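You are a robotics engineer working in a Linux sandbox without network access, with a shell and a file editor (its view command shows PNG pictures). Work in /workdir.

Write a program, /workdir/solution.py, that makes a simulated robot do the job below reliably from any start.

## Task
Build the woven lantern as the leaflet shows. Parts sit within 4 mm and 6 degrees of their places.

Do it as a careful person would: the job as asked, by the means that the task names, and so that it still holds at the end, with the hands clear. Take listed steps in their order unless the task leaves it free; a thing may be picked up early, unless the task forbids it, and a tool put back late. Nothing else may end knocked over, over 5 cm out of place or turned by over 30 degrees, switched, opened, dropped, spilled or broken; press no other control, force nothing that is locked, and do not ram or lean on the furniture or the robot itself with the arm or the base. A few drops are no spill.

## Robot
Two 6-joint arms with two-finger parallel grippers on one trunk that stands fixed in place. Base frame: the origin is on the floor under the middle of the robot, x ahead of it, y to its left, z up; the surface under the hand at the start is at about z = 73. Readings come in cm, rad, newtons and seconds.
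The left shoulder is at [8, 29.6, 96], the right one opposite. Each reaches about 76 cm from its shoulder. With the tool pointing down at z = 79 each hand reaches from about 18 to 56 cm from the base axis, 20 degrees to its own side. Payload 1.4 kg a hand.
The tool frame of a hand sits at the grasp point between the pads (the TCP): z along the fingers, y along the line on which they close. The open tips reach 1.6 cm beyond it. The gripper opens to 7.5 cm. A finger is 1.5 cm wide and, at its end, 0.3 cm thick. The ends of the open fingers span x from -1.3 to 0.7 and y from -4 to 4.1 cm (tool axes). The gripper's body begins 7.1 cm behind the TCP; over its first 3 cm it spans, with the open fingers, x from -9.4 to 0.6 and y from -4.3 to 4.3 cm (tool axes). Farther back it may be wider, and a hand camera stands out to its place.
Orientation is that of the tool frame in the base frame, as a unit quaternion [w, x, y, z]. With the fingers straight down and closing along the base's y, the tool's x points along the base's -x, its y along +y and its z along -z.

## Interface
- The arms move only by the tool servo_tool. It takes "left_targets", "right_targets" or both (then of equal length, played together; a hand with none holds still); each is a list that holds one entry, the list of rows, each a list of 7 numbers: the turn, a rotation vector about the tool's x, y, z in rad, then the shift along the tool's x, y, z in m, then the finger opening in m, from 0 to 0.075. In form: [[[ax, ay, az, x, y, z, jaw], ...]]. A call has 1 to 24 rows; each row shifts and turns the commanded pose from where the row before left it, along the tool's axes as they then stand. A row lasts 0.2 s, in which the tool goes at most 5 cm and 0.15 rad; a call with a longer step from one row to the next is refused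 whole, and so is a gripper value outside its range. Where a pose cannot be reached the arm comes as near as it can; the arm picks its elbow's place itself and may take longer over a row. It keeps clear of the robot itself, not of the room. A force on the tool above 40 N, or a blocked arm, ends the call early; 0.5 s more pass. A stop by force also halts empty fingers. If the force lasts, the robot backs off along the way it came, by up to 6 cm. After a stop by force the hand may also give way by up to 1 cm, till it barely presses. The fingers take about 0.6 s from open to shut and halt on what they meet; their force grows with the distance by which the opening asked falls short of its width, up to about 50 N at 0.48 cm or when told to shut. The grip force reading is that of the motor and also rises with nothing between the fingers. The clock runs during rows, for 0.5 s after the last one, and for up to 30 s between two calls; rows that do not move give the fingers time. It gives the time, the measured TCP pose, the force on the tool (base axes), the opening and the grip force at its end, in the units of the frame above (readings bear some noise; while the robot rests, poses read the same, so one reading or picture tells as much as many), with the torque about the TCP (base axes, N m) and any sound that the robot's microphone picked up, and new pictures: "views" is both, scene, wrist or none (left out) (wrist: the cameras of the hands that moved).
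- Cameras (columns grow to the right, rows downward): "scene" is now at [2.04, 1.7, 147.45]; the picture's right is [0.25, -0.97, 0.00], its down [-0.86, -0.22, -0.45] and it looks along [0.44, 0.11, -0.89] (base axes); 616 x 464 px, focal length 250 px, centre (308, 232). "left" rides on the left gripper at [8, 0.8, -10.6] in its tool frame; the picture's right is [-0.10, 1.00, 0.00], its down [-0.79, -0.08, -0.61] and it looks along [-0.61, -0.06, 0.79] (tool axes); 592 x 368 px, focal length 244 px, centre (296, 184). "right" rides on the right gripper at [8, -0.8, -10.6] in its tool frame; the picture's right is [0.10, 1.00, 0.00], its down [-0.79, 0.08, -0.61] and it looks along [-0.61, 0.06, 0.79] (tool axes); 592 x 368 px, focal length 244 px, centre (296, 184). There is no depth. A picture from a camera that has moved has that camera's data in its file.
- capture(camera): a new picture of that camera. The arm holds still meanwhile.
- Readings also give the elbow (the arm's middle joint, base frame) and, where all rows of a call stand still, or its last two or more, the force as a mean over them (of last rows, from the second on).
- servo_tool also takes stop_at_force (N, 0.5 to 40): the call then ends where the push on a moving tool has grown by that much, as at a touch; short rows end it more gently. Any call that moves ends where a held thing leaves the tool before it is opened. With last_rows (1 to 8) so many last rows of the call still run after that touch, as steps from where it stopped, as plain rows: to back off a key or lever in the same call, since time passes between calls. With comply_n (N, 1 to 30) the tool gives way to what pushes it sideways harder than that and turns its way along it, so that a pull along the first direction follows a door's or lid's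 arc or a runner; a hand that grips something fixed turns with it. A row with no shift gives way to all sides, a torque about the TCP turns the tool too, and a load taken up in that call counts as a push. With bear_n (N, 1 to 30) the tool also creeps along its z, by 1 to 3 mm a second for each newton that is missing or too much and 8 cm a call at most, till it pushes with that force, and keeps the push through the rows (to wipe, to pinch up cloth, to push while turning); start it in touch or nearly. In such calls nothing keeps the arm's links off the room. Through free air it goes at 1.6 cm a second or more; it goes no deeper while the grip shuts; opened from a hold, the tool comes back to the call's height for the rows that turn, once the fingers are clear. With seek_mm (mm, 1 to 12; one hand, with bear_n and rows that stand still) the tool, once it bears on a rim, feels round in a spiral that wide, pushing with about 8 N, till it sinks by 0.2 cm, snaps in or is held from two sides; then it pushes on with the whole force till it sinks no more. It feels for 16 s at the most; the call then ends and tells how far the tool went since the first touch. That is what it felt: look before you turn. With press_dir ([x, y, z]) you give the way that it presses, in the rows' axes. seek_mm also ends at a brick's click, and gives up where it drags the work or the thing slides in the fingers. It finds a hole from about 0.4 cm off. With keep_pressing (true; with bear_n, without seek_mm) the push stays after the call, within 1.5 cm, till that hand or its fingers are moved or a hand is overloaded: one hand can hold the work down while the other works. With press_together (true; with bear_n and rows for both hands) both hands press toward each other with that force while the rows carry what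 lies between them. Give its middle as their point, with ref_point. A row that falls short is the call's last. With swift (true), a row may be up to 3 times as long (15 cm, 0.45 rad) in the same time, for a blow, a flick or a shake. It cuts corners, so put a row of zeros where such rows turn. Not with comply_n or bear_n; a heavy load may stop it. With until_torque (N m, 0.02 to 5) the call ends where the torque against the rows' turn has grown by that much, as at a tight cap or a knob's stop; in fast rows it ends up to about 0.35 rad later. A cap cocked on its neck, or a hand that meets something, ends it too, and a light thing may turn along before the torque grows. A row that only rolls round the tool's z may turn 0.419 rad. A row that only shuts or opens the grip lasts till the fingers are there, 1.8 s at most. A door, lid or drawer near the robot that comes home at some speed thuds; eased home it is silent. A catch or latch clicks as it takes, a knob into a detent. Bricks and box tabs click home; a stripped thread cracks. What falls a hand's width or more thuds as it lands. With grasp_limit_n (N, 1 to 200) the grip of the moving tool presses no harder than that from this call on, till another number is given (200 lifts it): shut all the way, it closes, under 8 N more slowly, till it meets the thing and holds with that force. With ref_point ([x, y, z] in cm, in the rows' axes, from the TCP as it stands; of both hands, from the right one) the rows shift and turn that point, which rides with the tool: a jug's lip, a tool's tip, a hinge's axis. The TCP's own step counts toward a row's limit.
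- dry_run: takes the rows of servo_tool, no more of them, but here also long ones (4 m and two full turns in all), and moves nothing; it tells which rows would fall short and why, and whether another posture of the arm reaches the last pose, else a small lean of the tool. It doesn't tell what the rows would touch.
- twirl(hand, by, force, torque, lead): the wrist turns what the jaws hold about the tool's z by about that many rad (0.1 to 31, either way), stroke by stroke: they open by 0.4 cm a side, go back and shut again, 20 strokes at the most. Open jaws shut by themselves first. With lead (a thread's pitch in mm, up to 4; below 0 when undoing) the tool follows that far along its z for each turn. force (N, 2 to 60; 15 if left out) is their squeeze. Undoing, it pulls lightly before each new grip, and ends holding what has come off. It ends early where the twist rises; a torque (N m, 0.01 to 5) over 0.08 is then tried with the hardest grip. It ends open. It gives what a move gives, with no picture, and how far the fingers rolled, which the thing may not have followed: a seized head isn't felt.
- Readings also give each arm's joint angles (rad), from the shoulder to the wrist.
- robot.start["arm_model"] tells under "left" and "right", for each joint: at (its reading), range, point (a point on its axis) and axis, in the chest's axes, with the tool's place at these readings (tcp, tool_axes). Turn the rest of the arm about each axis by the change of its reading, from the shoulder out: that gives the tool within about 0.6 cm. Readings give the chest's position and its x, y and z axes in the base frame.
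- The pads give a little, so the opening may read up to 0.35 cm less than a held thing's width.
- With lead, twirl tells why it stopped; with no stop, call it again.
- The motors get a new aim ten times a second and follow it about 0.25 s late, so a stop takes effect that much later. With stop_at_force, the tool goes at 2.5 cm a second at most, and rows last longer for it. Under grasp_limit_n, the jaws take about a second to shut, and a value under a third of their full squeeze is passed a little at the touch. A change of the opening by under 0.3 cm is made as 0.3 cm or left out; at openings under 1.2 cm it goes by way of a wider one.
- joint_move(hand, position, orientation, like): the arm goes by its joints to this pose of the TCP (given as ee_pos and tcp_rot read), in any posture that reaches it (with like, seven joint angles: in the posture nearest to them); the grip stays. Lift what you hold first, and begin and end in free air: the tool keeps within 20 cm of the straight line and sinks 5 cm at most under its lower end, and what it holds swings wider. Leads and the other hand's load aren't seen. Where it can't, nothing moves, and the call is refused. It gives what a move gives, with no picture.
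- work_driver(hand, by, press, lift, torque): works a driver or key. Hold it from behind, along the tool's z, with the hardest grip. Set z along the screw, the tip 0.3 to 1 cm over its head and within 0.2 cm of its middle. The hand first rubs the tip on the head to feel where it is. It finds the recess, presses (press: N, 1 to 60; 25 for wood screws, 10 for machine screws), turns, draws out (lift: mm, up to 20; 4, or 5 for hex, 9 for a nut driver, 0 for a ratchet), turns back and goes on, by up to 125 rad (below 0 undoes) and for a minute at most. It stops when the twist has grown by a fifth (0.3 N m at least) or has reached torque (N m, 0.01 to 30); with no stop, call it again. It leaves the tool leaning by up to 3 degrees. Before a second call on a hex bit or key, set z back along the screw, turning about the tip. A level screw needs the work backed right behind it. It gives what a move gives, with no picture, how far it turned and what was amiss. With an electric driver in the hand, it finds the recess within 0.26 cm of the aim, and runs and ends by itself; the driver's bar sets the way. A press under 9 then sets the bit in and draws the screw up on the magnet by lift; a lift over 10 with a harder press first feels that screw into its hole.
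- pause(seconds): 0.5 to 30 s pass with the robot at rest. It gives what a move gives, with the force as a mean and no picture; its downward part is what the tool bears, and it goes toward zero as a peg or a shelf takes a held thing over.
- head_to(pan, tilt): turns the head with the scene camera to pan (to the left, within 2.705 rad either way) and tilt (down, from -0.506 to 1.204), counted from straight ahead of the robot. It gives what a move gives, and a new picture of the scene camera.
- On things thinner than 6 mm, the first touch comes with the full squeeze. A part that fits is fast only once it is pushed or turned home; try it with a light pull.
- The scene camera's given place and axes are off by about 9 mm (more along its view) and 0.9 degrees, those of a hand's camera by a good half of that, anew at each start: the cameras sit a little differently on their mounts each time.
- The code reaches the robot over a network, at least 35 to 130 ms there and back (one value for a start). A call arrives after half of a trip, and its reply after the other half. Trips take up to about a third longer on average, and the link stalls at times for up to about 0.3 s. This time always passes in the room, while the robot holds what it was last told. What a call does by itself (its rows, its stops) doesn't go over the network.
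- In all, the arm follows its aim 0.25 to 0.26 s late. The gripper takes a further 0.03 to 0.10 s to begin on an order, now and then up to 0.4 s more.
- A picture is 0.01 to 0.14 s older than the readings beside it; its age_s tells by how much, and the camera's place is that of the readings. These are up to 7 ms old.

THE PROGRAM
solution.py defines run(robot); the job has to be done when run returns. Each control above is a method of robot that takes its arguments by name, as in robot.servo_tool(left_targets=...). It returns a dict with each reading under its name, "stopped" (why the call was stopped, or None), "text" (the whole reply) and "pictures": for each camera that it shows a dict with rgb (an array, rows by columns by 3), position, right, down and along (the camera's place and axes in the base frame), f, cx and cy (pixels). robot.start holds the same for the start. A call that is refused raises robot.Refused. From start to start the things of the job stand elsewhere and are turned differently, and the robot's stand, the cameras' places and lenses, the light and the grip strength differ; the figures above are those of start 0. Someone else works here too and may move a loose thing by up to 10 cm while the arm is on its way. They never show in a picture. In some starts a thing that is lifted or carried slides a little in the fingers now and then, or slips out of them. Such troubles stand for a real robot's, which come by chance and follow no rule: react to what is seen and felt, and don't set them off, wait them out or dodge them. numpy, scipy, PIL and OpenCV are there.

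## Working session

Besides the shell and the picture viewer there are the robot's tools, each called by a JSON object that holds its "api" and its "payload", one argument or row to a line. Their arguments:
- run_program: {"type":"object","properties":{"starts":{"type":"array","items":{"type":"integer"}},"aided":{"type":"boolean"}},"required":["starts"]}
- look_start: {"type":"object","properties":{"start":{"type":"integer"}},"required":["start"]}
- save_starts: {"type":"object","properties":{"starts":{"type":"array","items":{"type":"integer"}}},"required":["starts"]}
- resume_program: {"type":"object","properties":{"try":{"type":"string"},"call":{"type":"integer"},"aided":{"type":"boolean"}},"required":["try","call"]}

Start 0 reads:
time: 0.0
left_ee_pos: [31.61, 23.67, 96.57]
left_tcp_rot: [0.0, 0.002, 1.0, -0.001]
left_contact_force: [0.0, -0.4, -0.1]
left_ft_torque: [-0.01, -0.01, -0.03]
left_finger_gap: 7.5
left_finger_force: 0.1
left_joint angles: [0.208, 0.133, 0.0, 1.74, 1.267, 1.569, 0.202]
left_elbow: [11.41, 28.89, 122.2]
right_ee_pos: [27.23, -3.46, 96.58]
right_tcp_rot: [0.003, -0.003, 1.0, 0.0]
right_contact_force: [-0.1, -0.2, -0.4]
right_ft_torque: [-0.01, -0.02, 0.02]
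right_finger_gap: 7.5
right_finger_force: 0.1
right_joint angles: [0.805, 0.37, 0.0, 1.44, 1.326, 1.576, 0.801]
right_elbow: [13.98, -21.69, 120.61]
chest position: [0.01, 0.01, 96.02]
chest axes: [[1.0, 0.0004, 0.0], [-0.0004, 1.0, 0.0], [0.0, 0.0, 1.0]]
head pan, tilt: [0.251, 1.103]
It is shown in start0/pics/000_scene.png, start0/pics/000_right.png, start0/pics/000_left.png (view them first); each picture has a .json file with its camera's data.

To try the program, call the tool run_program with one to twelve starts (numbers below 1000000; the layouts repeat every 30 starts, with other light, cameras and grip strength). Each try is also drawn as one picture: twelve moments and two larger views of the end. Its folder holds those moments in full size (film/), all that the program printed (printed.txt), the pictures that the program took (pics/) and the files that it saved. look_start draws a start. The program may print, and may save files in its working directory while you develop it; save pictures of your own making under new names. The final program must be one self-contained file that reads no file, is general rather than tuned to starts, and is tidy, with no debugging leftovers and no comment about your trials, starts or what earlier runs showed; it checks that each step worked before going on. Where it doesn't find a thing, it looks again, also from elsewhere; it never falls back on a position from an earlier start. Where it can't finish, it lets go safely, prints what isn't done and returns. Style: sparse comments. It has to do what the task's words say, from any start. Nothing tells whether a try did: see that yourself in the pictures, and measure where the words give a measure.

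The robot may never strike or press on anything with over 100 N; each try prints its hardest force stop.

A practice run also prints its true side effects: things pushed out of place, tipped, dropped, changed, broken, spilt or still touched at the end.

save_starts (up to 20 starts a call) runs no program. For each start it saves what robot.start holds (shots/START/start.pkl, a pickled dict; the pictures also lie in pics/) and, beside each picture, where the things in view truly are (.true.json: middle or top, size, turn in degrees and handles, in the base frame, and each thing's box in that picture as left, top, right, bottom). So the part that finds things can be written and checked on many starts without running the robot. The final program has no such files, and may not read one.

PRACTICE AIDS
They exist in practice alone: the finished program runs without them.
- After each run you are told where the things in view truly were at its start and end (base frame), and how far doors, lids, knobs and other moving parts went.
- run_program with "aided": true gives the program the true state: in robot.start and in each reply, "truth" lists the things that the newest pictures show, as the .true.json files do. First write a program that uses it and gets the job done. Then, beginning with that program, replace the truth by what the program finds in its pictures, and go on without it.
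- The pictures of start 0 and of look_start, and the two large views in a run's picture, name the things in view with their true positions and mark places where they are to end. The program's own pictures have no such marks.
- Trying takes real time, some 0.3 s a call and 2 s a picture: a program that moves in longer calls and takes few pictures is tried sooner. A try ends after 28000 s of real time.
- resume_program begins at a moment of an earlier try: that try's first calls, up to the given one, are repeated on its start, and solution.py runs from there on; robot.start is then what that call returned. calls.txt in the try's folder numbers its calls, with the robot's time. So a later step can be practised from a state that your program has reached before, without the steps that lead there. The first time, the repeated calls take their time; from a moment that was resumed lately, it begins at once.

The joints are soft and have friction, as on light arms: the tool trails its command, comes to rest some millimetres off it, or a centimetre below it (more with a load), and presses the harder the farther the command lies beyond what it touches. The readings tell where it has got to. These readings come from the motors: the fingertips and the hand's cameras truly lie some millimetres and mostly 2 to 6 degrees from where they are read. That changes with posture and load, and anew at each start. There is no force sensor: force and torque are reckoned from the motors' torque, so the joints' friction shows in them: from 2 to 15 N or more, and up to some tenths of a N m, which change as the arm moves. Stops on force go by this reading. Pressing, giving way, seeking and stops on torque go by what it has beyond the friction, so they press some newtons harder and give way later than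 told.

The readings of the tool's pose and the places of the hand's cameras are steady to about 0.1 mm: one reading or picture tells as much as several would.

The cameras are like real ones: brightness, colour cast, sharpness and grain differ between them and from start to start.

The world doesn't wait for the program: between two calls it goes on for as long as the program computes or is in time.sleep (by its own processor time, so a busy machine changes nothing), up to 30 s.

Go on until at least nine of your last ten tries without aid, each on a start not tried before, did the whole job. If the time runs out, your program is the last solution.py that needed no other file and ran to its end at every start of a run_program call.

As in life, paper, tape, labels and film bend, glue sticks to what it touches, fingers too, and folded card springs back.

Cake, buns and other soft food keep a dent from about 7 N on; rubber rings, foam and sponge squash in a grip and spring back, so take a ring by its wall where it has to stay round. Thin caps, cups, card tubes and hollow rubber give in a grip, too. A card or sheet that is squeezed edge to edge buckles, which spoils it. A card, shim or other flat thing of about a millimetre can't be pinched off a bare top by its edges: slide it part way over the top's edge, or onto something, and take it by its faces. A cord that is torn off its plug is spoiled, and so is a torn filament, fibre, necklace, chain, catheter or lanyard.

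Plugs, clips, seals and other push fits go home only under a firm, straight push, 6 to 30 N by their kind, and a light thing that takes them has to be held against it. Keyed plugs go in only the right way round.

```bash
cd /workdir; ls -laR . | head -50; cat start0/pics/*.json; nproc; free -g; python3 -c "import numpy, scipy, cv2, PIL; print(numpy.__version__, scipy.__version__, cv2.__version__, PIL.__version__)"; python3 --version
```

```text
.:
total 16
drwxr-xr-x  4 agent agent 4096 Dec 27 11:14 .
drwxr-xr-x 22 root  root  4096 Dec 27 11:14 ..
drwxr-xr-x  2 agent agent 4096 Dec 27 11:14 pics
drwxr-xr-x  3 agent agent 4096 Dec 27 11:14 start0

./pics:
total 8
drwxr-xr-x 2 agent agent 4096 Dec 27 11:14 .
drwxr-xr-x 4 agent agent 4096 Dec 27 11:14 ..

./start0:
total 12
drwxr-xr-x 3 agent agent 4096 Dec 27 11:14 .
drwxr-xr-x 4 agent agent 4096 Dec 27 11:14 ..
drwxr-xr-x 2 agent agent 4096 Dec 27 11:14 pics

./start0/pics:
total 1120
drwxr-xr-x 2 agent agent   4096 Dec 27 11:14 .
drwxr-xr-x 3 agent agent   4096 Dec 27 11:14 ..
-rw-r--r-- 1 agent agent    194 Jan  1  1970 000_left.json
-rw-r--r-- 1 agent agent 361399 Jan  1  1970 000_left.png
-rw-r--r-- 1 agent agent    196 Jan  1  1970 000_right.json
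-rw-r--r-- 1 agent agent 335676 Jan  1  1970 000_right.png
-rw-r--r-- 1 agent agent    192 Jan  1  1970 000_scene.json
-rw-r--r-- 1 agent agent 423662 Jan  1  1970 000_scene.png
{"position": [23.62, 24.5, 107.22], "right": [0.102, 0.9948, -0.0019], "down": [0.7865, -0.0795, 0.6124], "along": [0.609, -0.064, -0.7906], "f": 244.1, "cx": 296.0, "cy": 184.0, "age_s": 0.043}{"position": [19.17, -4.29, 107.17], "right": [-0.1024, 0.9947, -0.0002], "down": [0.7825, 0.0807, 0.6174], "along": [0.6141, 0.063, -0.7867], "f": 244.1, "cx": 296.0, "cy": 184.0, "age_s": 0.035}{"position": [2.04, 1.7, 147.45], "right": [0.2482, -0.9687, 0.0], "down": [-0.8649, -0.2216, -0.4504], "along": [0.4363, 0.1118, -0.8928], "f": 250.4, "cx": 308.0, "cy": 232.0, "age_s": 0.05}2
               total        used        free      shared  buff/cache   available
Mem:               3           0           3           0           0           3
Swap:              0           0           0
2.3.5 1.16.1 4.12.0 12.3.0
Python 3.13.15
```

View /workdir/start0/pics/000_scene.png

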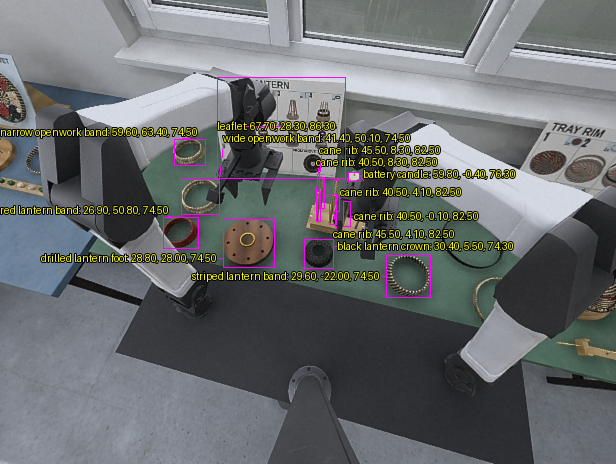

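View /workdir/start0/pics/000_right.png

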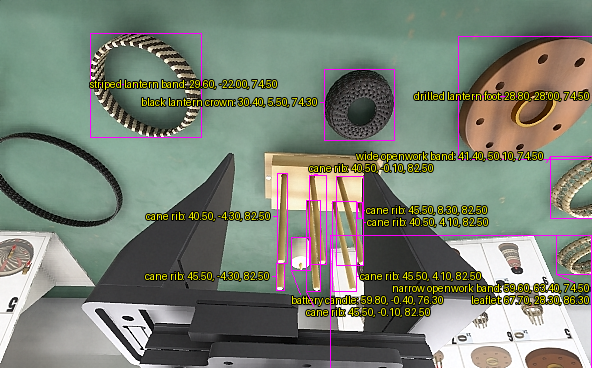

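View /workdir/start0/pics/000_left.png

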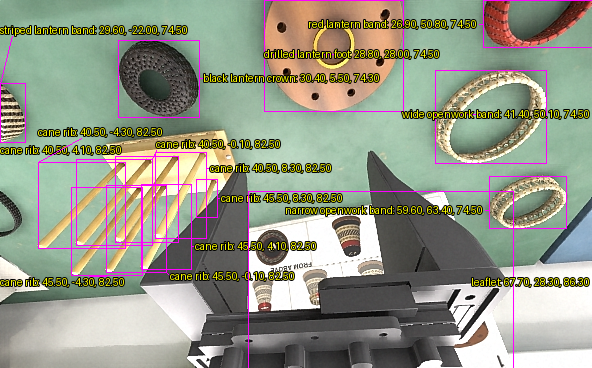

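{"api": "save_starts", "payload": {
  "starts": [0,1,2,3,4,5,6,7,8,9,10,11,12,13,14,15,16,17,18,19]
}}

```text
shots/0: start.pkl, pics/000_scene.true.json, pics/000_right.true.json, pics/000_left.true.json
shots/1: start.pkl, pics/000_scene.true.json, pics/000_right.true.json, pics/000_left.true.json
shots/2: start.pkl, pics/000_scene.true.json, pics/000_right.true.json, pics/000_left.true.json
shots/3: start.pkl, pics/000_scene.true.json, pics/000_right.true.json, pics/000_left.true.json
shots/4: start.pkl, pics/000_scene.true.json, pics/000_right.true.json, pics/000_left.true.json
shots/5: start.pkl, pics/000_scene.true.json, pics/000_right.true.json, pics/000_left.true.json
shots/6: start.pkl, pics/000_scene.true.json, pics/000_right.true.json, pics/000_left.true.json
shots/7: start.pkl, pics/000_scene.true.json, pics/000_right.true.json, pics/000_left.true.json
shots/8: start.pkl, pics/000_scene.true.json, pics/000_right.true.json, pics/000_left.true.json
shots/9: start.pkl, pics/000_scene.true.json, pics/000_right.true.json, pics/000_left.true.json
shots/10: start.pkl, pics/000_scene.true.json, pics/000_right.true.json, pics/000_left.true.json
shots/11: start.pkl, pics/000_scene.true.json, pics/000_right.true.json, pics/000_left.true.json
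shots/12: start.pkl, pics/000_scene.true.json, pics/000_right.true.json, pics/000_left.true.json
shots/13: start.pkl, pics/000_scene.true.json, pics/000_right.true.json, pics/000_left.true.json
shots/14: start.pkl, pics/000_scene.true.json, pics/000_right.true.json, pics/000_left.true.json
shots/15: start.pkl, pics/000_scene.true.json, pics/000_right.true.json, pics/000_left.true.json
shots/16: start.pkl, pics/000_scene.true.json, pics/000_right.true.json, pics/000_left.true.json
shots/17: start.pkl, pics/000_scene.true.json, pics/000_right.true.json, pics/000_left.true.json
shots/18: start.pkl, pics/000_scene.true.json, pics/000_right.true.json, pics/000_left.true.json
shots/19: start.pkl, pics/000_scene.true.json, pics/000_right.true.json, pics/000_left.true.json
```

{"api": "look_start", "payload": {
  "start": 1
}}

```text
time: 0.0
left_ee_pos: [32.01, 9.51, 96.62]
left_tcp_rot: [0.0, 0.002, 1.0, -0.003]
left_contact_force: [-0.2, 0.1, 0.1]
left_ft_torque: [0.01, -0.01, 0.02]
left_finger_gap: 7.5
left_finger_force: 0.0
left_joint angles: [0.592, 0.363, 0.0, 1.449, 1.326, 1.566, 0.588]
left_elbow: [15.41, 23.72, 120.68]
right_ee_pos: [24.78, -47.23, 102.2]
right_tcp_rot: [0.0, 0.002, 1.0, -0.004]
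right_contact_force: [-0.1, -0.6, -0.1]
right_ft_torque: [0.03, 0.01, 0.0]
right_finger_gap: 7.5
right_finger_force: 0.0
right_joint angles: [-0.637, 0.07, 0.0, 1.587, 1.482, 1.578, -0.632]
right_elbow: [9.1, -32.31, 122.31]
chest position: [0.02, -0.01, 95.99]
chest axes: [[1.0, 0.0004, 0.0], [-0.0004, 1.0, 0.0], [0.0, 0.0, 1.0]]
head pan, tilt: [0.192, 1.089]
pictures: runs/002_start1/pics/000_scene.png, runs/002_start1/pics/000_right.png, runs/002_start1/pics/000_left.png
```

```bash
cd /workdir; python3 -c "
import json,pickle
d=json.load(open('shots/0/pics/000_scene.true.json'))
print(json.dumps(d)[:6000])
s=pickle.load(open('shots/0/start.pkl','rb'))
for k,v in s.items():
    if k!='pictures': print(k, repr(v))
print({k:{a:(b if a!='rgb' else b.shape) for a,b in v.items()} for k,v in s['pictures'].items()})
"; ls shots/0/pics
```

```text
{"time_s": 0.0, "things": [{"name": "drilled lantern foot", "centre": [28.8, 28.0, 74.5], "size": [16.0, 16.0, 3.1], "yaw": 21.0, "tilt": 0, "foot_top_z": [73.0, 76.1], "box": [223, 219, 274, 267]}, {"name": "battery candle", "centre": [59.8, -0.4, 76.3], "size": [3.8, 3.8, 6.6], "yaw": -155.0, "tilt": 0, "foot_top_z": [73.0, 79.6], "box": [348, 172, 359, 181]}, {"name": "cane rib", "centre": [40.5, 8.3, 82.5], "size": [0.8, 0.8, 18.1], "yaw": 90.0, "tilt": 0, "foot_top_z": [73.5, 91.6], "box": [316, 191, 320, 221]}, {"name": "cane rib", "centre": [40.5, 4.1, 82.5], "size": [0.8, 0.8, 18.1], "yaw": 90.0, "tilt": 0, "foot_top_z": [73.5, 91.6], "box": [329, 194, 336, 224]}, {"name": "cane rib", "centre": [40.5, -0.1, 82.5], "size": [0.8, 0.8, 18.1], "yaw": 90.0, "tilt": 0, "foot_top_z": [73.5, 91.6], "box": [343, 201, 350, 226]}, {"name": "cane rib", "centre": [40.5, -4.3, 82.5], "size": [0.8, 0.8, 18.1], "yaw": 90.0, "tilt": 0, "foot_top_z":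 [73.5, 91.6]}, {"name": "cane rib", "centre": [45.5, 8.3, 82.5], "size": [0.8, 0.8, 18.1], "yaw": 90.0, "tilt": 0, "foot_top_z": [73.5, 91.6], "box": [319, 177, 324, 208]}, {"name": "cane rib", "centre": [45.5, 4.1, 82.5], "size": [0.8, 0.8, 18.1], "yaw": 90.0, "tilt": 0, "foot_top_z": [73.5, 91.6], "box": [333, 180, 339, 211]}, {"name": "cane rib", "centre": [45.5, -0.1, 82.5], "size": [0.8, 0.8, 18.1], "yaw": 90.0, "tilt": 0, "foot_top_z": [73.5, 91.6]}, {"name": "cane rib", "centre": [45.5, -4.3, 82.5], "size": [0.8, 0.8, 18.1], "yaw": 90.0, "tilt": 0, "foot_top_z": [73.5, 91.6]}, {"name": "wide openwork band", "centre": [41.4, 50.1, 74.5], "size": [13.4, 13.4, 2.9], "yaw": -93.0, "tilt": 0, "foot_top_z": [73.0, 75.9], "box": [181, 179, 219, 214]}, {"name": "striped lantern band", "centre": [29.6, -22.0, 74.5], "size": [12.4, 12.4, 2.9], "yaw": -35.0, "tilt": 0, "foot_top_z": [73.0, 75.9], "box": [386, 255, 430, 297]}, {"name": "narrow openwork band", "centre": [59.6, 63.4, 74.5], "size": [11.3, 11.3, 2.9], "yaw": 109.0, "tilt": 0, "foot_top_z": [73.0, 75.9], "box": [174, 139, 205, 165]}, {"name": "red lantern band", "centre": [26.9, 50.8, 74.5], "size": [10.3, 10.3, 2.9], "yaw": 85.0, "tilt": 0, "foot_top_z": [73.0, 75.9], "box": [163, 217, 198, 248]}, {"name": "black lantern crown", "centre": [30.4, 5.5, 74.3], "size": [9.3, 9.3, 2.7], "yaw": 91.0, "tilt": 0, "foot_top_z": [73.0, 75.7], "box": [304, 239, 333, 268]}, {"name": "leaflet", "centre": [67.7, 28.3, 86.3], "size": [42.0, 19.3, 26.5], "yaw": -82.0, "tilt": 0, "foot_top_z": [73.0, 99.5], "box": [217, 77, 345, 178]}]}
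stopped None
text 'time: 0.0\nleft_ee_pos: [31.61, 23.67, 96.57]\nleft_tcp_rot: [0.0, 0.002, 1.0, -0.001]\nleft_contact_force: [0.0, -0.4, -0.1]\nleft_ft_torque: [-0.01, -0.01, -0.03]\nleft_finger_gap: 7.5\nleft_finger_force: 0.1\nleft_joint angles: [0.208, 0.133, 0.0, 1.74, 1.267, 1.569, 0.202]\nleft_elbow: [11.41, 28.89, 122.2]\nright_ee_pos: [27.23, -3.46, 96.58]\nright_tcp_rot: [0.003, -0.003, 1.0, 0.0]\nright_contact_force: [-0.1, -0.2, -0.4]\nright_ft_torque: [-0.01, -0.02, 0.02]\nright_finger_gap: 7.5\nright_finger_force: 0.1\nright_joint angles: [0.805, 0.37, 0.0, 1.44, 1.326, 1.576, 0.801]\nright_elbow: [13.98, -21.69, 120.61]\nchest position: [0.01, 0.01, 96.02]\nchest axes: [[1.0, 0.0004, 0.0], [-0.0004, 1.0, 0.0], [0.0, 0.0, 1.0]]\nhead pan, tilt: [0.251, 1.103]'
time 0.0
left_ee_pos [31.61, 23.67, 96.57]
left_tcp_rot [0.0, 0.002, 1.0, -0.001]
left_contact_force [0.0, -0.4, -0.1]
left_ft_torque [-0.01, -0.01, -0.03]
left_finger_gap 7.5
left_finger_force 0.1
left_joint angles [0.208, 0.133, 0.0, 1.74, 1.267, 1.569, 0.202]
left_elbow [11.41, 28.89, 122.2]
right_ee_pos [27.23, -3.46, 96.58]
right_tcp_rot [0.003, -0.003, 1.0, 0.0]
right_contact_force [-0.1, -0.2, -0.4]
right_ft_torque [-0.01, -0.02, 0.02]
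right_finger_gap 7.5
right_finger_force 0.1
right_joint angles [0.805, 0.37, 0.0, 1.44, 1.326, 1.576, 0.801]
right_elbow [13.98, -21.69, 120.61]
chest position [0.01, 0.01, 96.02]
chest axes [[1.0, 0.0004, 0.0], [-0.0004, 1.0, 0.0], [0.0, 0.0, 1.0]]
head pan, tilt [0.251, 1.103]
arm_model {'left': {'at': [0.20735, 0.1323, 0.0, 1.74097, 1.26711, 1.56853, 0.20263], 'range': [[-2.58309, 3.01942], [-1.53589, 2.05949], [0.0, 0.0], [0.03491, 3.05433], [-1.53589, 1.53589], [0.03491, 3.10669], [-2.05949, 2.05949]], 'point': [[6.0, 30.0, -4.09], [7.96, 29.59, 0.0], [7.96, 29.59, 0.0], [11.36, 28.87, 26.17], [36.0, 23.69, 24.6], [39.87, 22.87, 17.21], [36.01, 23.68, 13.67]], 'axis': [[0.0, 0.0, -1.0], [0.2059, 0.9786, 0.0], [0.0, 0.0, 0.0], [0.2059, 0.9786, 0.0], [0.2059, 0.9786, 0.0], [0.9786, -0.2059, 0.0013], [-0.0008, 0.0025, 1.0]], 'slides': [False, False, False, False, False, False, False], 'tcp': [31.62, 23.66, 0.57], 'tool_axes': [[-1.0, 0.0047, -0.0008], [0.0047, 1.0, -0.0025], [0.0008, -0.0025, -1.0]]}, 'right': {'at': [0.80547, 0.37036, 0.0, 1.43955, 1.32715, 1.57621, 0.80076], 'range': [[-2.58309, 3.01942], [-1.53589, 2.05949], [0.0, 0.0], [0.03491, 3.05433], [-1.53589, 1.53589], [0.03491, 3.10669], [-2.05949, 2.05949]], 'point': [[6.0, -30.0, -4.09], [7.38, -28.56, 0.0], [7.38, -28.56, 0.0], [14.0, -21.67, 24.61], [31.48, -3.48, 24.64], [34.24, -0.61, 17.26], [31.53, -3.45, 13.71]], 'axis': [[0.0, 0.0, 1.0], [-0.7211, 0.6928, 0.0], [0.0, 0.0, 0.0], [-0.7211, 0.6928, 0.0], [-0.7211, 0.6928, 0.0], [-0.6928, -0.7211, -0.0047], [0.0071, -0.0003, -1.0]], 'slides': [False, False, False, False, False, False, False], 'tcp': [27.22, -3.48, 0.58], 'tool_axes': [[-1.0, -0.0047, -0.0071], [-0.0047, 1.0, -0.0003], [0.0071, -0.0003, -1.0]]}}
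{'scene': {'position': array([  2.04,   1.7 , 147.45]), 'right': array([ 0.2482, -0.9687,  0.    ]), 'down': array([-0.8649, -0.2216, -0.4504]), 'along': array([ 0.4363,  0.1118, -0.8928]), 'f': 250.4, 'cx': 308.0, 'cy': 232.0, 'age_s': 0.05, 'rgb': (464, 616, 3)}, 'right': {'position': array([ 19.17,  -4.29, 107.17]), 'right': array([-1.024e-01,  9.947e-01, -2.000e-04]), 'down': array([0.7825, 0.0807, 0.6174]), 'along': array([ 0.6141,  0.063 , -0.7867]), 'f': 244.1, 'cx': 296.0, 'cy': 184.0, 'age_s': 0.035, 'rgb': (368, 592, 3)}, 'left': {'position': array([ 23.62,  24.5 , 107.22]), 'right': array([ 0.102 ,  0.9948, -0.0019]), 'down': array([ 0.7865, -0.0795,  0.6124]), 'along': array([ 0.609 , -0.064 , -0.7906]), 'f': 244.1, 'cx': 296.0, 'cy': 184.0, 'age_s': 0.043, 'rgb': (368, 592, 3)}}
000_left.json
000_left.png
000_left.true.json
000_right.json
000_right.png
000_right.true.json
000_scene.json
000_scene.png
000_scene.true.json
```

View /workdir/runs/002_start1/pics/000_scene.png

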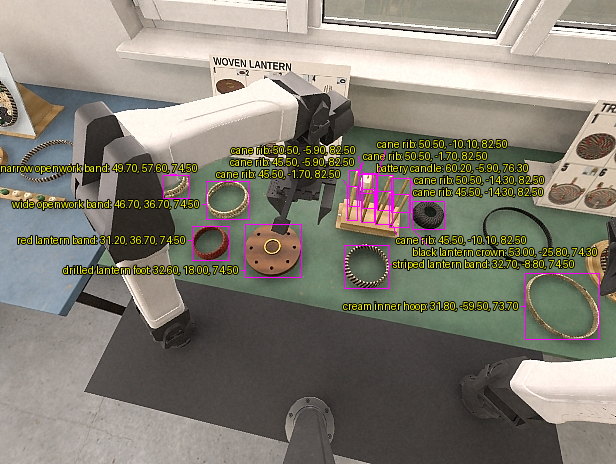

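{"api": "save_starts", "payload": {
  "starts": [20,21,22,23,24,25,26,27,28,29]
}}

```text
shots/20: start.pkl, pics/000_scene.true.json, pics/000_right.true.json, pics/000_left.true.json
shots/21: start.pkl, pics/000_scene.true.json, pics/000_right.true.json, pics/000_left.true.json
shots/22: start.pkl, pics/000_scene.true.json, pics/000_right.true.json, pics/000_left.true.json
shots/23: start.pkl, pics/000_scene.true.json, pics/000_right.true.json, pics/000_left.true.json
shots/24: start.pkl, pics/000_scene.true.json, pics/000_right.true.json, pics/000_left.true.json
shots/25: start.pkl, pics/000_scene.true.json, pics/000_right.true.json, pics/000_left.true.json
shots/26: start.pkl, pics/000_scene.true.json, pics/000_right.true.json, pics/000_left.true.json
shots/27: start.pkl, pics/000_scene.true.json, pics/000_right.true.json, pics/000_left.true.json
shots/28: start.pkl, pics/000_scene.true.json, pics/000_right.true.json, pics/000_left.true.json
shots/29: start.pkl, pics/000_scene.true.json, pics/000_right.true.json, pics/000_left.true.json
```

```bash
cd /workdir; cat > lay.py <<'E'
import json,pickle,glob
import numpy as np
for s in range(30):
    T={}
    ribs=set()
    for c in ['scene','left','right']:
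        d=json.load(open(f'shots/{s}/pics/000_{c}.true.json'))
        for t in d['things']:
            if t['name']=='cane rib': ribs.add(tuple(t['centre'][:2])+(t['yaw'],t['size'][2],t['size'][0]))
            else: T[t['name']]=t
    st=pickle.load(open(f'shots/{s}/start.pkl','rb'))
    print('==',s, st['left_ee_pos'],st['right_ee_pos'],st['head pan, tilt'], st['chest position'], 'f',[st['pictures'][c]['f'] for c in ['scene','left','right']])
    for k,t in T.items(): print('   ',k,t['centre'],t['size'],t['yaw'],t['foot_top_z'])
    print('   ribs',sorted(ribs))
E
python3 lay.py > lay.txt; head -150 lay.txt; grep -v == lay.txt | grep -v ribs | sed 's/\[[^]]*\]//' | sed 's/\] .* \[/] [/' | sort | uniq -c
```

```text
== 0 [31.61, 23.67, 96.57] [27.23, -3.46, 96.58] [0.251, 1.103] [0.01, 0.01, 96.02] f [250.4, 244.1, 244.1]
    drilled lantern foot [28.8, 28.0, 74.5] [16.0, 16.0, 3.1] 21.0 [73.0, 76.1]
    battery candle [59.8, -0.4, 76.3] [3.8, 3.8, 6.6] -155.0 [73.0, 79.6]
    wide openwork band [41.4, 50.1, 74.5] [13.4, 13.4, 2.9] -93.0 [73.0, 75.9]
    striped lantern band [29.6, -22.0, 74.5] [12.4, 12.4, 2.9] -35.0 [73.0, 75.9]
    narrow openwork band [59.6, 63.4, 74.5] [11.3, 11.3, 2.9] 109.0 [73.0, 75.9]
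    red lantern band [26.9, 50.8, 74.5] [10.3, 10.3, 2.9] 85.0 [73.0, 75.9]
    black lantern crown [30.4, 5.5, 74.3] [9.3, 9.3, 2.7] 91.0 [73.0, 75.7]
    leaflet [67.7, 28.3, 86.3] [42.0, 19.3, 26.5] -82.0 [73.0, 99.5]
   ribs [(40.5, -4.3, 90.0, 18.1, 0.8), (40.5, -0.1, 90.0, 18.1, 0.8), (40.5, 4.1, 90.0, 18.1, 0.8), (40.5, 8.3, 90.0, 18.1, 0.8), (45.5, -4.3, 90.0, 18.1, 0.8), (45.5, -0.1, 90.0, 18.1, 0.8), (45.5, 4.1, 90.0, 18.1, 0.8), (45.5, 8.3, 90.0, 18.1, 0.8)]
== 1 [32.01, 9.51, 96.62] [24.78, -47.23, 102.2] [0.192, 1.089] [0.02, -0.01, 95.99] f [269.1, 244.1, 244.1]
    drilled lantern foot [32.6, 18.0, 74.5] [16.0, 16.0, 3.1] 102.0 [73.0, 76.1]
    battery candle [60.2, -5.9, 76.3] [3.8, 3.8, 6.6] -19.0 [73.0, 79.6]
    wide openwork band [46.7, 36.7, 74.5] [13.4, 13.4, 2.9] -89.0 [73.0, 75.9]
    striped lantern band [32.7, -8.8, 74.5] [12.4, 12.4, 2.9] -103.0 [73.0, 75.9]
    narrow openwork band [49.7, 57.6, 74.5] [11.3, 11.3, 2.9] -85.0 [73.0, 75.9]
    red lantern band [31.2, 36.7, 74.5] [10.3, 10.3, 2.9] -165.0 [73.0, 75.9]
    black lantern crown [53.0, -25.8, 74.3] [9.3, 9.3, 2.7] 101.0 [73.0, 75.7]
    cream inner hoop [31.8, -59.5, 73.7] [16.7, 16.7, 1.4] -90.0 [73.0, 74.4]
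   ribs [(45.5, -14.3, 90.0, 18.1, 0.8), (45.5, -10.1, 90.0, 18.1, 0.8), (45.5, -5.9, 90.0, 18.1, 0.8), (45.5, -1.7, 90.0, 18.1, 0.8), (50.5, -14.3, 90.0, 18.1, 0.8), (50.5, -10.1, 90.0, 18.1, 0.8), (50.5, -5.9, 90.0, 18.1, 0.8), (50.5, -1.7, 90.0, 18.1, 0.8)]
== 2 [31.33, 11.56, 99.91] [31.39, -11.47, 99.88] [0.178, 1.087] [-0.01, -0.01, 96.02] f [278.1, 244.1, 244.1]
    drilled lantern foot [49.9, 20.7, 74.5] [16.0, 16.0, 3.1] -103.0 [73.0, 76.1]
    battery candle [37.7, -1.8, 76.3] [3.8, 3.8, 6.6] -162.0 [73.0, 79.6]
    black lantern band [30.4, 57.5, 74.5] [14.4, 14.4, 2.9] -67.0 [73.0, 75.9]
    wide openwork band [52.0, 39.3, 74.5] [13.4, 13.4, 2.9] -96.0 [73.0, 75.9]
    striped lantern band [31.7, -22.0, 74.5] [12.4, 12.4, 2.9] 43.0 [73.0, 75.9]
    narrow openwork band [60.0, 55.5, 74.5] [11.3, 11.3, 2.9] 7.0 [73.0, 75.9]
    red lantern band [28.3, 36.5, 74.5] [10.3, 10.3, 2.9] -67.0 [73.0, 75.9]
    black lantern crown [27.6, -0.1, 74.3] [9.3, 9.3, 2.7] -8.0 [73.0, 75.7]
   ribs [(45.5, -9.3, 90.0, 18.1, 0.8), (45.5, -5.1, 90.0, 18.1, 0.8), (45.5, -0.9, 90.0, 18.1, 0.8), (45.5, 3.3, 90.0, 18.1, 0.8), (50.5, -9.3, 90.0, 18.1, 0.8), (50.5, -5.1, 90.0, 18.1, 0.8), (50.5, -0.9, 90.0, 18.1, 0.8), (50.5, 3.3, 90.0, 18.1, 0.8)]
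== 3 [32.36, 8.4, 96.63] [31.09, -12.18, 96.6] [0.108, 1.129] [0.02, 0.0, 95.99] f [296.1, 244.1, 244.1]
    drilled lantern foot [41.9, 16.1, 74.5] [16.0, 16.0, 3.1] 133.0 [73.0, 76.1]
    battery candle [24.1, 14.9, 76.3] [3.8, 3.8, 6.6] 20.0 [73.0, 79.6]
    black lantern band [35.2, 55.1, 74.5] [14.4, 14.4, 2.9] 84.0 [73.0, 75.9]
    wide openwork band [40.6, 37.2, 74.5] [13.4, 13.4, 2.9] -91.0 [73.0, 75.9]
    striped lantern band [28.4, -27.9, 74.5] [12.4, 12.4, 2.9] -83.0 [73.0, 75.9]
    narrow openwork band [54.2, 55.2, 74.5] [11.3, 11.3, 2.9] -51.0 [73.0, 75.9]
    red lantern band [21.9, 32.4, 74.5] [10.3, 10.3, 2.9] 80.0 [73.0, 75.9]
    black lantern crown [30.3, -2.3, 74.3] [9.3, 9.3, 2.7] -84.0 [73.0, 75.7]
   ribs [(40.5, -14.3, 90.0, 18.1, 0.8), (40.5, -10.1, 90.0, 18.1, 0.8), (40.5, -5.9, 90.0, 18.1, 0.8), (40.5, -1.7, 90.0, 18.1, 0.8), (45.5, -14.3, 90.0, 18.1, 0.8), (45.5, -10.1, 90.0, 18.1, 0.8), (45.5, -5.9, 90.0, 18.1, 0.8), (45.5, -1.7, 90.0, 18.1, 0.8)]
== 4 [31.59, 11.08, 96.57] [34.21, -19.74, 96.61] [0.192, 1.08] [-0.01, 0.01, 95.99] f [273.2, 244.1, 244.1]
    drilled lantern foot [43.9, 13.6, 74.5] [16.0, 16.0, 3.1] 177.0 [73.0, 76.1]
    battery candle [64.5, -13.1, 76.3] [3.8, 3.8, 6.6] 53.0 [73.0, 79.6]
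    black lantern band [37.0, 52.9, 74.5] [14.4, 14.4, 2.9] 107.0 [73.0, 75.9]
    wide openwork band [49.0, 33.3, 74.5] [13.4, 13.4, 2.9] -62.0 [73.0, 75.9]
    striped lantern band [34.9, -34.2, 74.5] [12.4, 12.4, 2.9] 117.0 [73.0, 75.9]
    narrow openwork band [67.1, 49.8, 74.5] [11.3, 11.3, 2.9] -167.0 [73.0, 75.9]
    red lantern band [27.5, 24.6, 74.5] [10.3, 10.3, 2.9] -100.0 [73.0, 75.9]
    black lantern crown [27.8, 5.7, 74.3] [9.3, 9.3, 2.7] -160.0 [73.0, 75.7]
   ribs [(45.5, -19.3, 90.0, 18.1, 0.8), (45.5, -15.1, 90.0, 18.1, 0.8), (45.5, -10.9, 90.0, 18.1, 0.8), (45.5, -6.7, 90.0, 18.1, 0.8), (50.5, -19.3, 90.0, 18.1, 0.8), (50.5, -15.1, 90.0, 18.1, 0.8), (50.5, -10.9, 90.0, 18.1, 0.8), (50.5, -6.7, 90.0, 18.1, 0.8)]
== 5 [28.82, 16.84, 101.22] [31.95, -9.19, 96.63] [0.382, 1.093] [-0.02, 0.01, 96.0] f [252.3, 244.1, 244.1]
    drilled lantern foot [44.7, 18.8, 74.5] [16.0, 16.0, 3.1] 51.0 [73.0, 76.1]
    battery candle [20.3, 8.4, 76.3] [3.8, 3.8, 6.6] 43.0 [73.0, 79.6]
    black lantern band [27.2, 52.1, 74.5] [14.4, 14.4, 2.9] 11.0 [73.0, 75.9]
    wide openwork band [46.7, 41.4, 74.5] [13.4, 13.4, 2.9] 156.0 [73.0, 75.9]
    striped lantern band [31.4, -18.1, 74.5] [12.4, 12.4, 2.9] 89.0 [73.0, 75.9]
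    narrow openwork band [44.4, 61.2, 74.5] [11.3, 11.3, 2.9] -83.0 [73.0, 75.9]
    red lantern band [23.7, 35.2, 74.5] [10.3, 10.3, 2.9] -170.0 [73.0, 75.9]
    black lantern crown [26.7, -4.0, 74.3] [9.3, 9.3, 2.7] 88.0 [73.0, 75.7]
   ribs [(40.5, -9.3, 90.0, 18.1, 0.8), (40.5, -5.1, 90.0, 18.1, 0.8), (40.5, -0.9, 90.0, 18.1, 0.8), (40.5, 3.3, 90.0, 18.1, 0.8), (45.5, -9.3, 90.0, 18.1, 0.8), (45.5, -5.1, 90.0, 18.1, 0.8), (45.5, -0.9, 90.0, 18.1, 0.8), (45.5, 3.3, 90.0, 18.1, 0.8)]
== 6 [26.82, 5.08, 96.61] [29.14, -16.1, 100.39] [0.182, 1.066] [0.0, 0.0, 95.99] f [245.8, 244.1, 244.1]
    drilled lantern foot [41.8, 13.3, 74.5] [16.0, 16.0, 3.1] 84.0 [73.0, 76.1]
    battery candle [27.1, 11.9, 76.3] [3.8, 3.8, 6.6] 164.0 [73.0, 79.6]
    black lantern band [27.9, 50.1, 74.5] [14.4, 14.4, 2.9] -107.0 [73.0, 75.9]
    wide openwork band [46.0, 30.7, 74.5] [13.4, 13.4, 2.9] -178.0 [73.0, 75.9]
    striped lantern band [36.0, -32.2, 74.5] [12.4, 12.4, 2.9] 50.0 [73.0, 75.9]
    narrow openwork band [49.9, 49.7, 74.5] [11.3, 11.3, 2.9] 28.0 [73.0, 75.9]
    red lantern band [24.8, 28.6, 74.5] [10.3, 10.3, 2.9] -81.0 [73.0, 75.9]
    black lantern crown [24.0, -9.2, 74.3] [9.3, 9.3, 2.7] 166.0 [73.0, 75.7]
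   ribs [(40.5, -19.3, 90.0, 18.1, 0.8), (40.5, -15.1, 90.0, 18.1, 0.8), (40.5, -10.9, 90.0, 18.1, 0.8), (40.5, -6.7, 90.0, 18.1, 0.8), (45.5, -19.3, 90.0, 18.1, 0.8), (45.5, -15.1, 90.0, 18.1, 0.8), (45.5, -10.9, 90.0, 18.1, 0.8), (45.5, -6.7, 90.0, 18.1, 0.8)]
== 7 [30.36, 14.26, 96.59] [32.45, -8.61, 96.6] [0.253, 1.093] [0.0, -0.0, 96.0] f [251.8, 244.1, 244.1]
    drilled lantern foot [41.4, 17.3, 74.5] [16.0, 16.0, 3.1] -72.0 [73.0, 76.1]
    battery candle [23.6, 17.6, 76.3] [3.8, 3.8, 6.6] 93.0 [73.0, 79.6]
    black lantern band [29.3, 61.1, 74.5] [14.4, 14.4, 2.9] 167.0 [73.0, 75.9]
    wide openwork band [43.5, 37.6, 74.5] [13.4, 13.4, 2.9] -92.0 [73.0, 75.9]
    striped lantern band [39.7, -21.2, 74.5] [12.4, 12.4, 2.9] -159.0 [73.0, 75.9]
    narrow openwork band [64.8, 47.3, 74.5] [11.3, 11.3, 2.9] -137.0 [73.0, 75.9]
    red lantern band [26.2, 42.6, 74.5] [10.3, 10.3, 2.9] -4.0 [73.0, 75.9]
    black lantern crown [24.0, 27.2, 74.3] [9.3, 9.3, 2.7] 9.0 [73.0, 75.7]
   ribs [(40.5, -9.3, 90.0, 18.1, 0.8), (40.5, -5.1, 90.0, 18.1, 0.8), (40.5, -0.9, 90.0, 18.1, 0.8), (40.5, 3.3, 90.0, 18.1, 0.8), (45.5, -9.3, 90.0, 18.1, 0.8), (45.5, -5.1, 90.0, 18.1, 0.8), (45.5, -0.9, 90.0, 18.1, 0.8), (45.5, 3.3, 90.0, 18.1, 0.8)]
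== 8 [29.04, 16.66, 99.91] [30.32, -14.13, 96.58] [0.267, 1.072] [0.01, 0.01, 95.99] f [242.7, 244.1, 244.1]
    drilled lantern foot [35.2, 22.2, 74.5] [16.0, 16.0, 3.1] 162.0 [73.0, 76.1]
    battery candle [17.9, 13.0, 76.3] [3.8, 3.8, 6.6] 82.0 [73.0, 79.6]
    black lantern band [33.1, 60.5, 74.5] [14.4, 14.4, 2.9] 15.0 [73.0, 75.9]
    wide openwork band [38.7, 41.8, 74.5] [13.4, 13.4, 2.9] 101.0 [73.0, 75.9]
    striped lantern band [30.3, -22.2, 74.5] [12.4, 12.4, 2.9] 91.0 [73.0, 75.9]
    narrow openwork band [53.0, 61.3, 74.5] [11.3, 11.3, 2.9] 154.0 [73.0, 75.9]
    red lantern band [22.3, 39.1, 74.5] [10.3, 10.3, 2.9] -178.0 [73.0, 75.9]
    black lantern crown [26.3, -4.2, 74.3] [9.3, 9.3, 2.7] -54.0 [73.0, 75.7]
   ribs [(40.5, -9.3, 90.0, 18.1, 0.8), (40.5, -5.1, 90.0, 18.1, 0.8), (40.5, -0.9, 90.0, 18.1, 0.8), (40.5, 3.3, 90.0, 18.1, 0.8), (45.5, -9.3, 90.0, 18.1, 0.8), (45.5, -5.1, 90.0, 18.1, 0.8), (45.5, -0.9, 90.0, 18.1, 0.8), (45.5, 3.3, 90.0, 18.1, 0.8)]
== 9 [26.91, 5.38, 96.58] [35.57, -22.3, 96.61] [0.168, 1.087] [0.01, -0.0, 96.0] f [309.2, 244.1, 244.1]
    drilled lantern foot [40.4, 9.0, 74.5] [16.0, 16.0, 3.1] 146.0 [73.0, 76.1]
    battery candle [56.8, 7.9, 76.3] [3.8, 3.8, 6.6] 154.0 [73.0, 79.6]
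    black lantern band [34.3, 49.8, 74.5] [14.4, 14.4, 2.9] 80.0 [73.0, 75.9]
    wide openwork band [47.2, 31.4, 74.5] [13.4, 13.4, 2.9] -15.0 [73.0, 75.9]
    striped lantern band [37.1, -35.2, 74.5] [12.4, 12.4, 2.9] 8.0 [73.0, 75.9]
    narrow openwork band [57.5, 49.2, 74.5] [11.3, 11.3, 2.9] -149.0 [73.0, 75.9]
    red lantern band [29.0, 30.9, 74.5] [10.3, 10.3, 2.9] -161.0 [73.0, 75.9]
    black lantern crown [30.8, -12.4, 74.3] [9.3, 9.3, 2.7] 168.0 [73.0, 75.7]
   ribs [(45.5, -19.3, 90.0, 18.1, 0.8), (45.5, -15.1, 90.0, 18.1, 0.8), (45.5, -10.9, 90.0, 18.1, 0.8), (45.5, -6.7, 90.0, 18.1, 0.8), (50.5, -19.3, 90.0, 18.1, 0.8), (50.5, -15.1, 90.0, 18.1, 0.8), (50.5, -10.9, 90.0, 18.1, 0.8), (50.5, -6.7, 90.0, 18.1, 0.8)]
== 10 [31.29, 11.65, 96.63] [28.89, -17.03, 102.66] [0.387, 1.157] [-0.01, -0.0, 95.99] f [303.9, 244.1, 244.1]
    drilled lantern foot [44.6, 13.1, 74.5] [16.0, 16.0, 3.1] 1.0 [73.0, 76.1]
    battery candle [55.7, -4.7, 76.3] [3.8, 3.8, 6.6] 58.0 [73.0, 79.6]
    black lantern band [26.4, 54.3, 74.5] [14.4, 14.4, 2.9] -71.0 [73.0, 75.9]
    wide openwork band [43.2, 33.8, 74.5] [13.4, 13.4, 2.9] -60.0 [73.0, 75.9]
    striped lantern band [25.6, -16.0, 74.5] [12.4, 12.4, 2.9] 174.0 [73.0, 75.9]
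    narrow openwork band [50.6, 55.6, 74.5] [11.3, 11.3, 2.9] 1.0 [73.0, 75.9]
    red lantern band [23.2, 35.5, 74.5] [10.3, 10.3, 2.9] 10.0 [73.0, 75.9]
    black lantern crown [59.1, -20.4, 74.3] [9.3, 9.3, 2.7] -13.0 [73.0, 75.7]
   ribs [(40.5, -14.3, 90.0, 18.1, 0.8), (40.5, -10.1, 90.0, 18.1, 0.8), (40.5, -5.9, 90.0, 18.1, 0.8), (40.5, -1.7, 90.0, 18.1, 0.8), (45.5, -14.3, 90.0, 18.1, 0.8), (45.5, -10.1, 90.0, 18.1, 0.8), (45.5, -5.9, 90.0, 18.1, 0.8), (45.5, -1.7, 90.0, 18.1, 0.8)]
== 11 [30.97, 12.33, 99.23] [31.54, -11.34, 96.59] [0.318, 1.079] [-0.0, -0.0, 96.0] f [238.9, 244.1, 244.1]
    drilled lantern foot [42.4, 23.2, 74.5] [16.0, 16.0, 3.1] -106.0 [73.0, 76.1]
    battery candle [58.1, 1.3, 76.3] [3.8, 3.8, 6.6] -173.0 [73.0, 79.6]
    black lantern band [24.7, 43.8, 74.5] [14.4, 14.4, 2.9] 95.0 [73.0, 75.9]
    wide openwork band [47.8, 42.2, 74.5] [13.4, 13.4, 2.9] -89.0 [73.0, 75.9]
    striped lantern band [44.0, -22.8, 74.5] [12.4, 12.4, 2.9] 62.0 [73.0, 75.9]
    narrow openwork band [42.9, 59.7, 74.5] [11.3, 11.3, 2.9] -122.0 [73.0, 75.9]
    red lantern band [24.3, 27.5, 74.5] [10.3, 10.3, 2.9] 94.0 [73.0, 75.9]
    black lantern crown [29.6, -4.8, 74.3] [9.3, 9.3, 2.7] -116.0 [73.0, 75.7]
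   ribs [(40.5, -9.3, 90.0, 18.1, 0.8), (40.5, -5.1, 90.0, 18.1, 0.8), (40.5, -0.9, 90.0, 18.1, 0.8), (40.5, 3.3, 90.0, 18.1, 0.8), (45.5, -9.3, 90.0, 18.1, 0.8), (45.5, -5.1, 90.0, 18.1, 0.8), (45.5, -0.9, 90.0, 18.1, 0.8), (45.5, 3.3, 90.0, 18.1, 0.8)]
== 12 [26.05, 8.65, 99.14] [30.47, -13.61, 100.78] [0.094, 1.086] [-0.0, 0.0, 96.01] f [279.9, 244.1, 244.1]
    drilled lantern foot [46.7, 11.3, 74.5] [16.0, 16.0, 3.1] -137.0 [73.0, 76.1]
    battery candle [65.9, -12.2, 76.3] [3.8, 3.8, 6.6] -57.0 [73.0, 79.6]
    black lantern band [32.2, 58.3, 74.5] [14.4, 14.4, 2.9] -41.0 [73.0, 75.9]
    wide openwork band [53.8, 33.6, 74.5] [13.4, 13.4, 2.9] 3.0 [73.0, 75.9]
    striped lantern band [31.6, -28.1, 74.5] [12.4, 12.4, 2.9] -141.0 [73.0, 75.9]
    narrow openwork band [60.4, 55.9, 74.5] [11.3, 11.3, 2.9] 59.0 [73.0, 75.9]
    red lantern band [35.3, 35.9, 74.5] [10.3, 10.3, 2.9] -11.0 [73.0, 75.9]
    black lantern crown [29.3, -7.7, 74.3] [9.3, 9.3, 2.7] -68.0 [73.0, 75.7]
   ribs [(45.5, -14.3, 90.0, 18.1, 0.8), (45.5, -10.1, 90.0, 18.1, 0.8), (45.5, -5.9, 90.0, 18.1, 0.8), (45.5, -1.7, 90.0, 18.1, 0.8), (50.5, -14.3, 90.0, 18.1, 0.8), (50.5, -10.1, 90.0, 18.1, 0.8), (50.5, -5.9, 90.0, 18.1, 0.8), (50.5, -1.7, 90.0, 18.1, 0.8)]
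== 13 [31.69, 10.49, 96.6] [37.11, -20.75, 96.58] [0.049, 1.086] [0.0, -0.0, 96.01] f [261.3, 244.1, 244.1]
    drilled lantern foot [46.6, 19.1, 74.5] [16.0, 16.0, 3.1] -96.0 [73.0, 76.1]
    battery candle [38.8, 4.6, 76.3] [3.8, 3.8, 6.6] -16.0 [73.0, 79.6]
    black lantern band [32.1, 56.4, 74.5] [14.4, 14.4, 2.9] -103.0 [73.0, 75.9]
    wide openwork band [51.3, 37.0, 74.5] [13.4, 13.4, 2.9] -94.0 [73.0, 75.9]
    striped lantern band [31.1, -29.9, 74.5] [12.4, 12.4, 2.9] -76.0 [73.0, 75.9]
    narrow openwork band [54.8, 57.7, 74.5] [11.3, 11.3, 2.9] 150.0 [73.0, 75.9]
    red lantern band [35.6, 37.7, 74.5] [10.3, 10.3, 2.9] -154.0 [73.0, 75.9]
    black lantern crown [27.8, -5.4, 74.3] [9.3, 9.3, 2.7] 19.0 [73.0, 75.7]
   ribs [(45.5, -14.3, 90.0, 18.1, 0.8), (45.5, -10.1, 90.0, 18.1, 0.8), (45.5, -5.9, 90.0, 18.1, 0.8), (45.5, -1.7, 90.0, 18.1, 0.8), (50.5, -14.3, 90.0, 18.1, 0.8), (50.5, -10.1, 90.0, 18.1, 0.8), (50.5, -5.9, 90.0, 18.1, 0.8), (50.5, -1.7, 90.0, 18.1, 0.8)]
== 14 [27.29, 2.68, 96.56] [36.31, -27.37, 96.61] [0.168, 1.164] [-0.0, 0.0, 96.01] f [242.7, 244.1, 244.1]
    drilled lantern foot [27.9, 11.6, 74.5] [16.0, 16.0, 3.1] 95.0 [73.0, 76.1]
    battery candle [18.8, -21.3, 76.3] [3.8, 3.8, 6.6] 17.0 [73.0, 79.6]
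    black lantern band [23.4, 49.7, 74.5] [14.4, 14.4, 2.9] -86.0 [73.0, 75.9]
    wide openwork band [41.8, 30.0, 74.5] [13.4, 13.4, 2.9] -87.0 [73.0, 75.9]
    striped lantern band [34.7, -35.9, 74.5] [12.4, 12.4, 2.9] 20.0 [73.0, 75.9]
    narrow openwork band [43.1, 49.0, 74.5] [11.3, 11.3, 2.9] -167.0 [73.0, 75.9]
    red lantern band [24.7, 31.2, 74.5] [10.3, 10.3, 2.9] -81.0 [73.0, 75.9]
    black lantern crown [24.2, -6.3, 74.3] [9.3, 9.3, 2.7] 42.0 [73.0, 75.7]
   ribs [(40.5, -19.3, 90.0, 18.1, 0.8), (40.5, -15.1, 90.0, 18.1, 0.8), (40.5, -10.9, 90.0, 18.1, 0.8), (40.5, -6.7, 90.0, 18.1, 0.8), (45.5, -19.3, 90.0, 18.1, 0.8), (45.5, -15.1, 90.0, 18.1, 0.8), (45.5, -10.9, 90.0, 18.1, 0.8), (45.5, -6.7, 90.0, 18.1, 0.8)]
     30     battery candle  [3.8, 3.8, 6.6] [73.0, 79.6]
     26     black lantern band  [14.4, 14.4, 2.9] [73.0, 75.9]
     30     black lantern crown  [9.3, 9.3, 2.7] [73.0, 75.7]
      1     cream inner hoop  [16.7, 16.7, 1.4] [73.0, 74.4]
     30     drilled lantern foot  [16.0, 16.0, 3.1] [73.0, 76.1]
      2     leaflet  [42.0, 19.3, 26.5] [73.0, 99.5]
     30     narrow openwork band  [11.3, 11.3, 2.9] [73.0, 75.9]
     30     red lantern band  [10.3, 10.3, 2.9] [73.0, 75.9]
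     30     striped lantern band  [12.4, 12.4, 2.9] [73.0, 75.9]
     30     wide openwork band  [13.4, 13.4, 2.9] [73.0, 75.9]
```

```bash
cd /workdir; python3 -c "
from PIL import Image
for k in range(0,30,6):
    W=Image.new('RGB',(616*3,464*2))
    for i in range(6):
        W.paste(Image.open(f'shots/{k+i}/pics/000_scene.png'),((i%3)*616,(i//3)*464))
    W.save(f'pics/scenes{k}.png')
"
```

```text
(no output)
```

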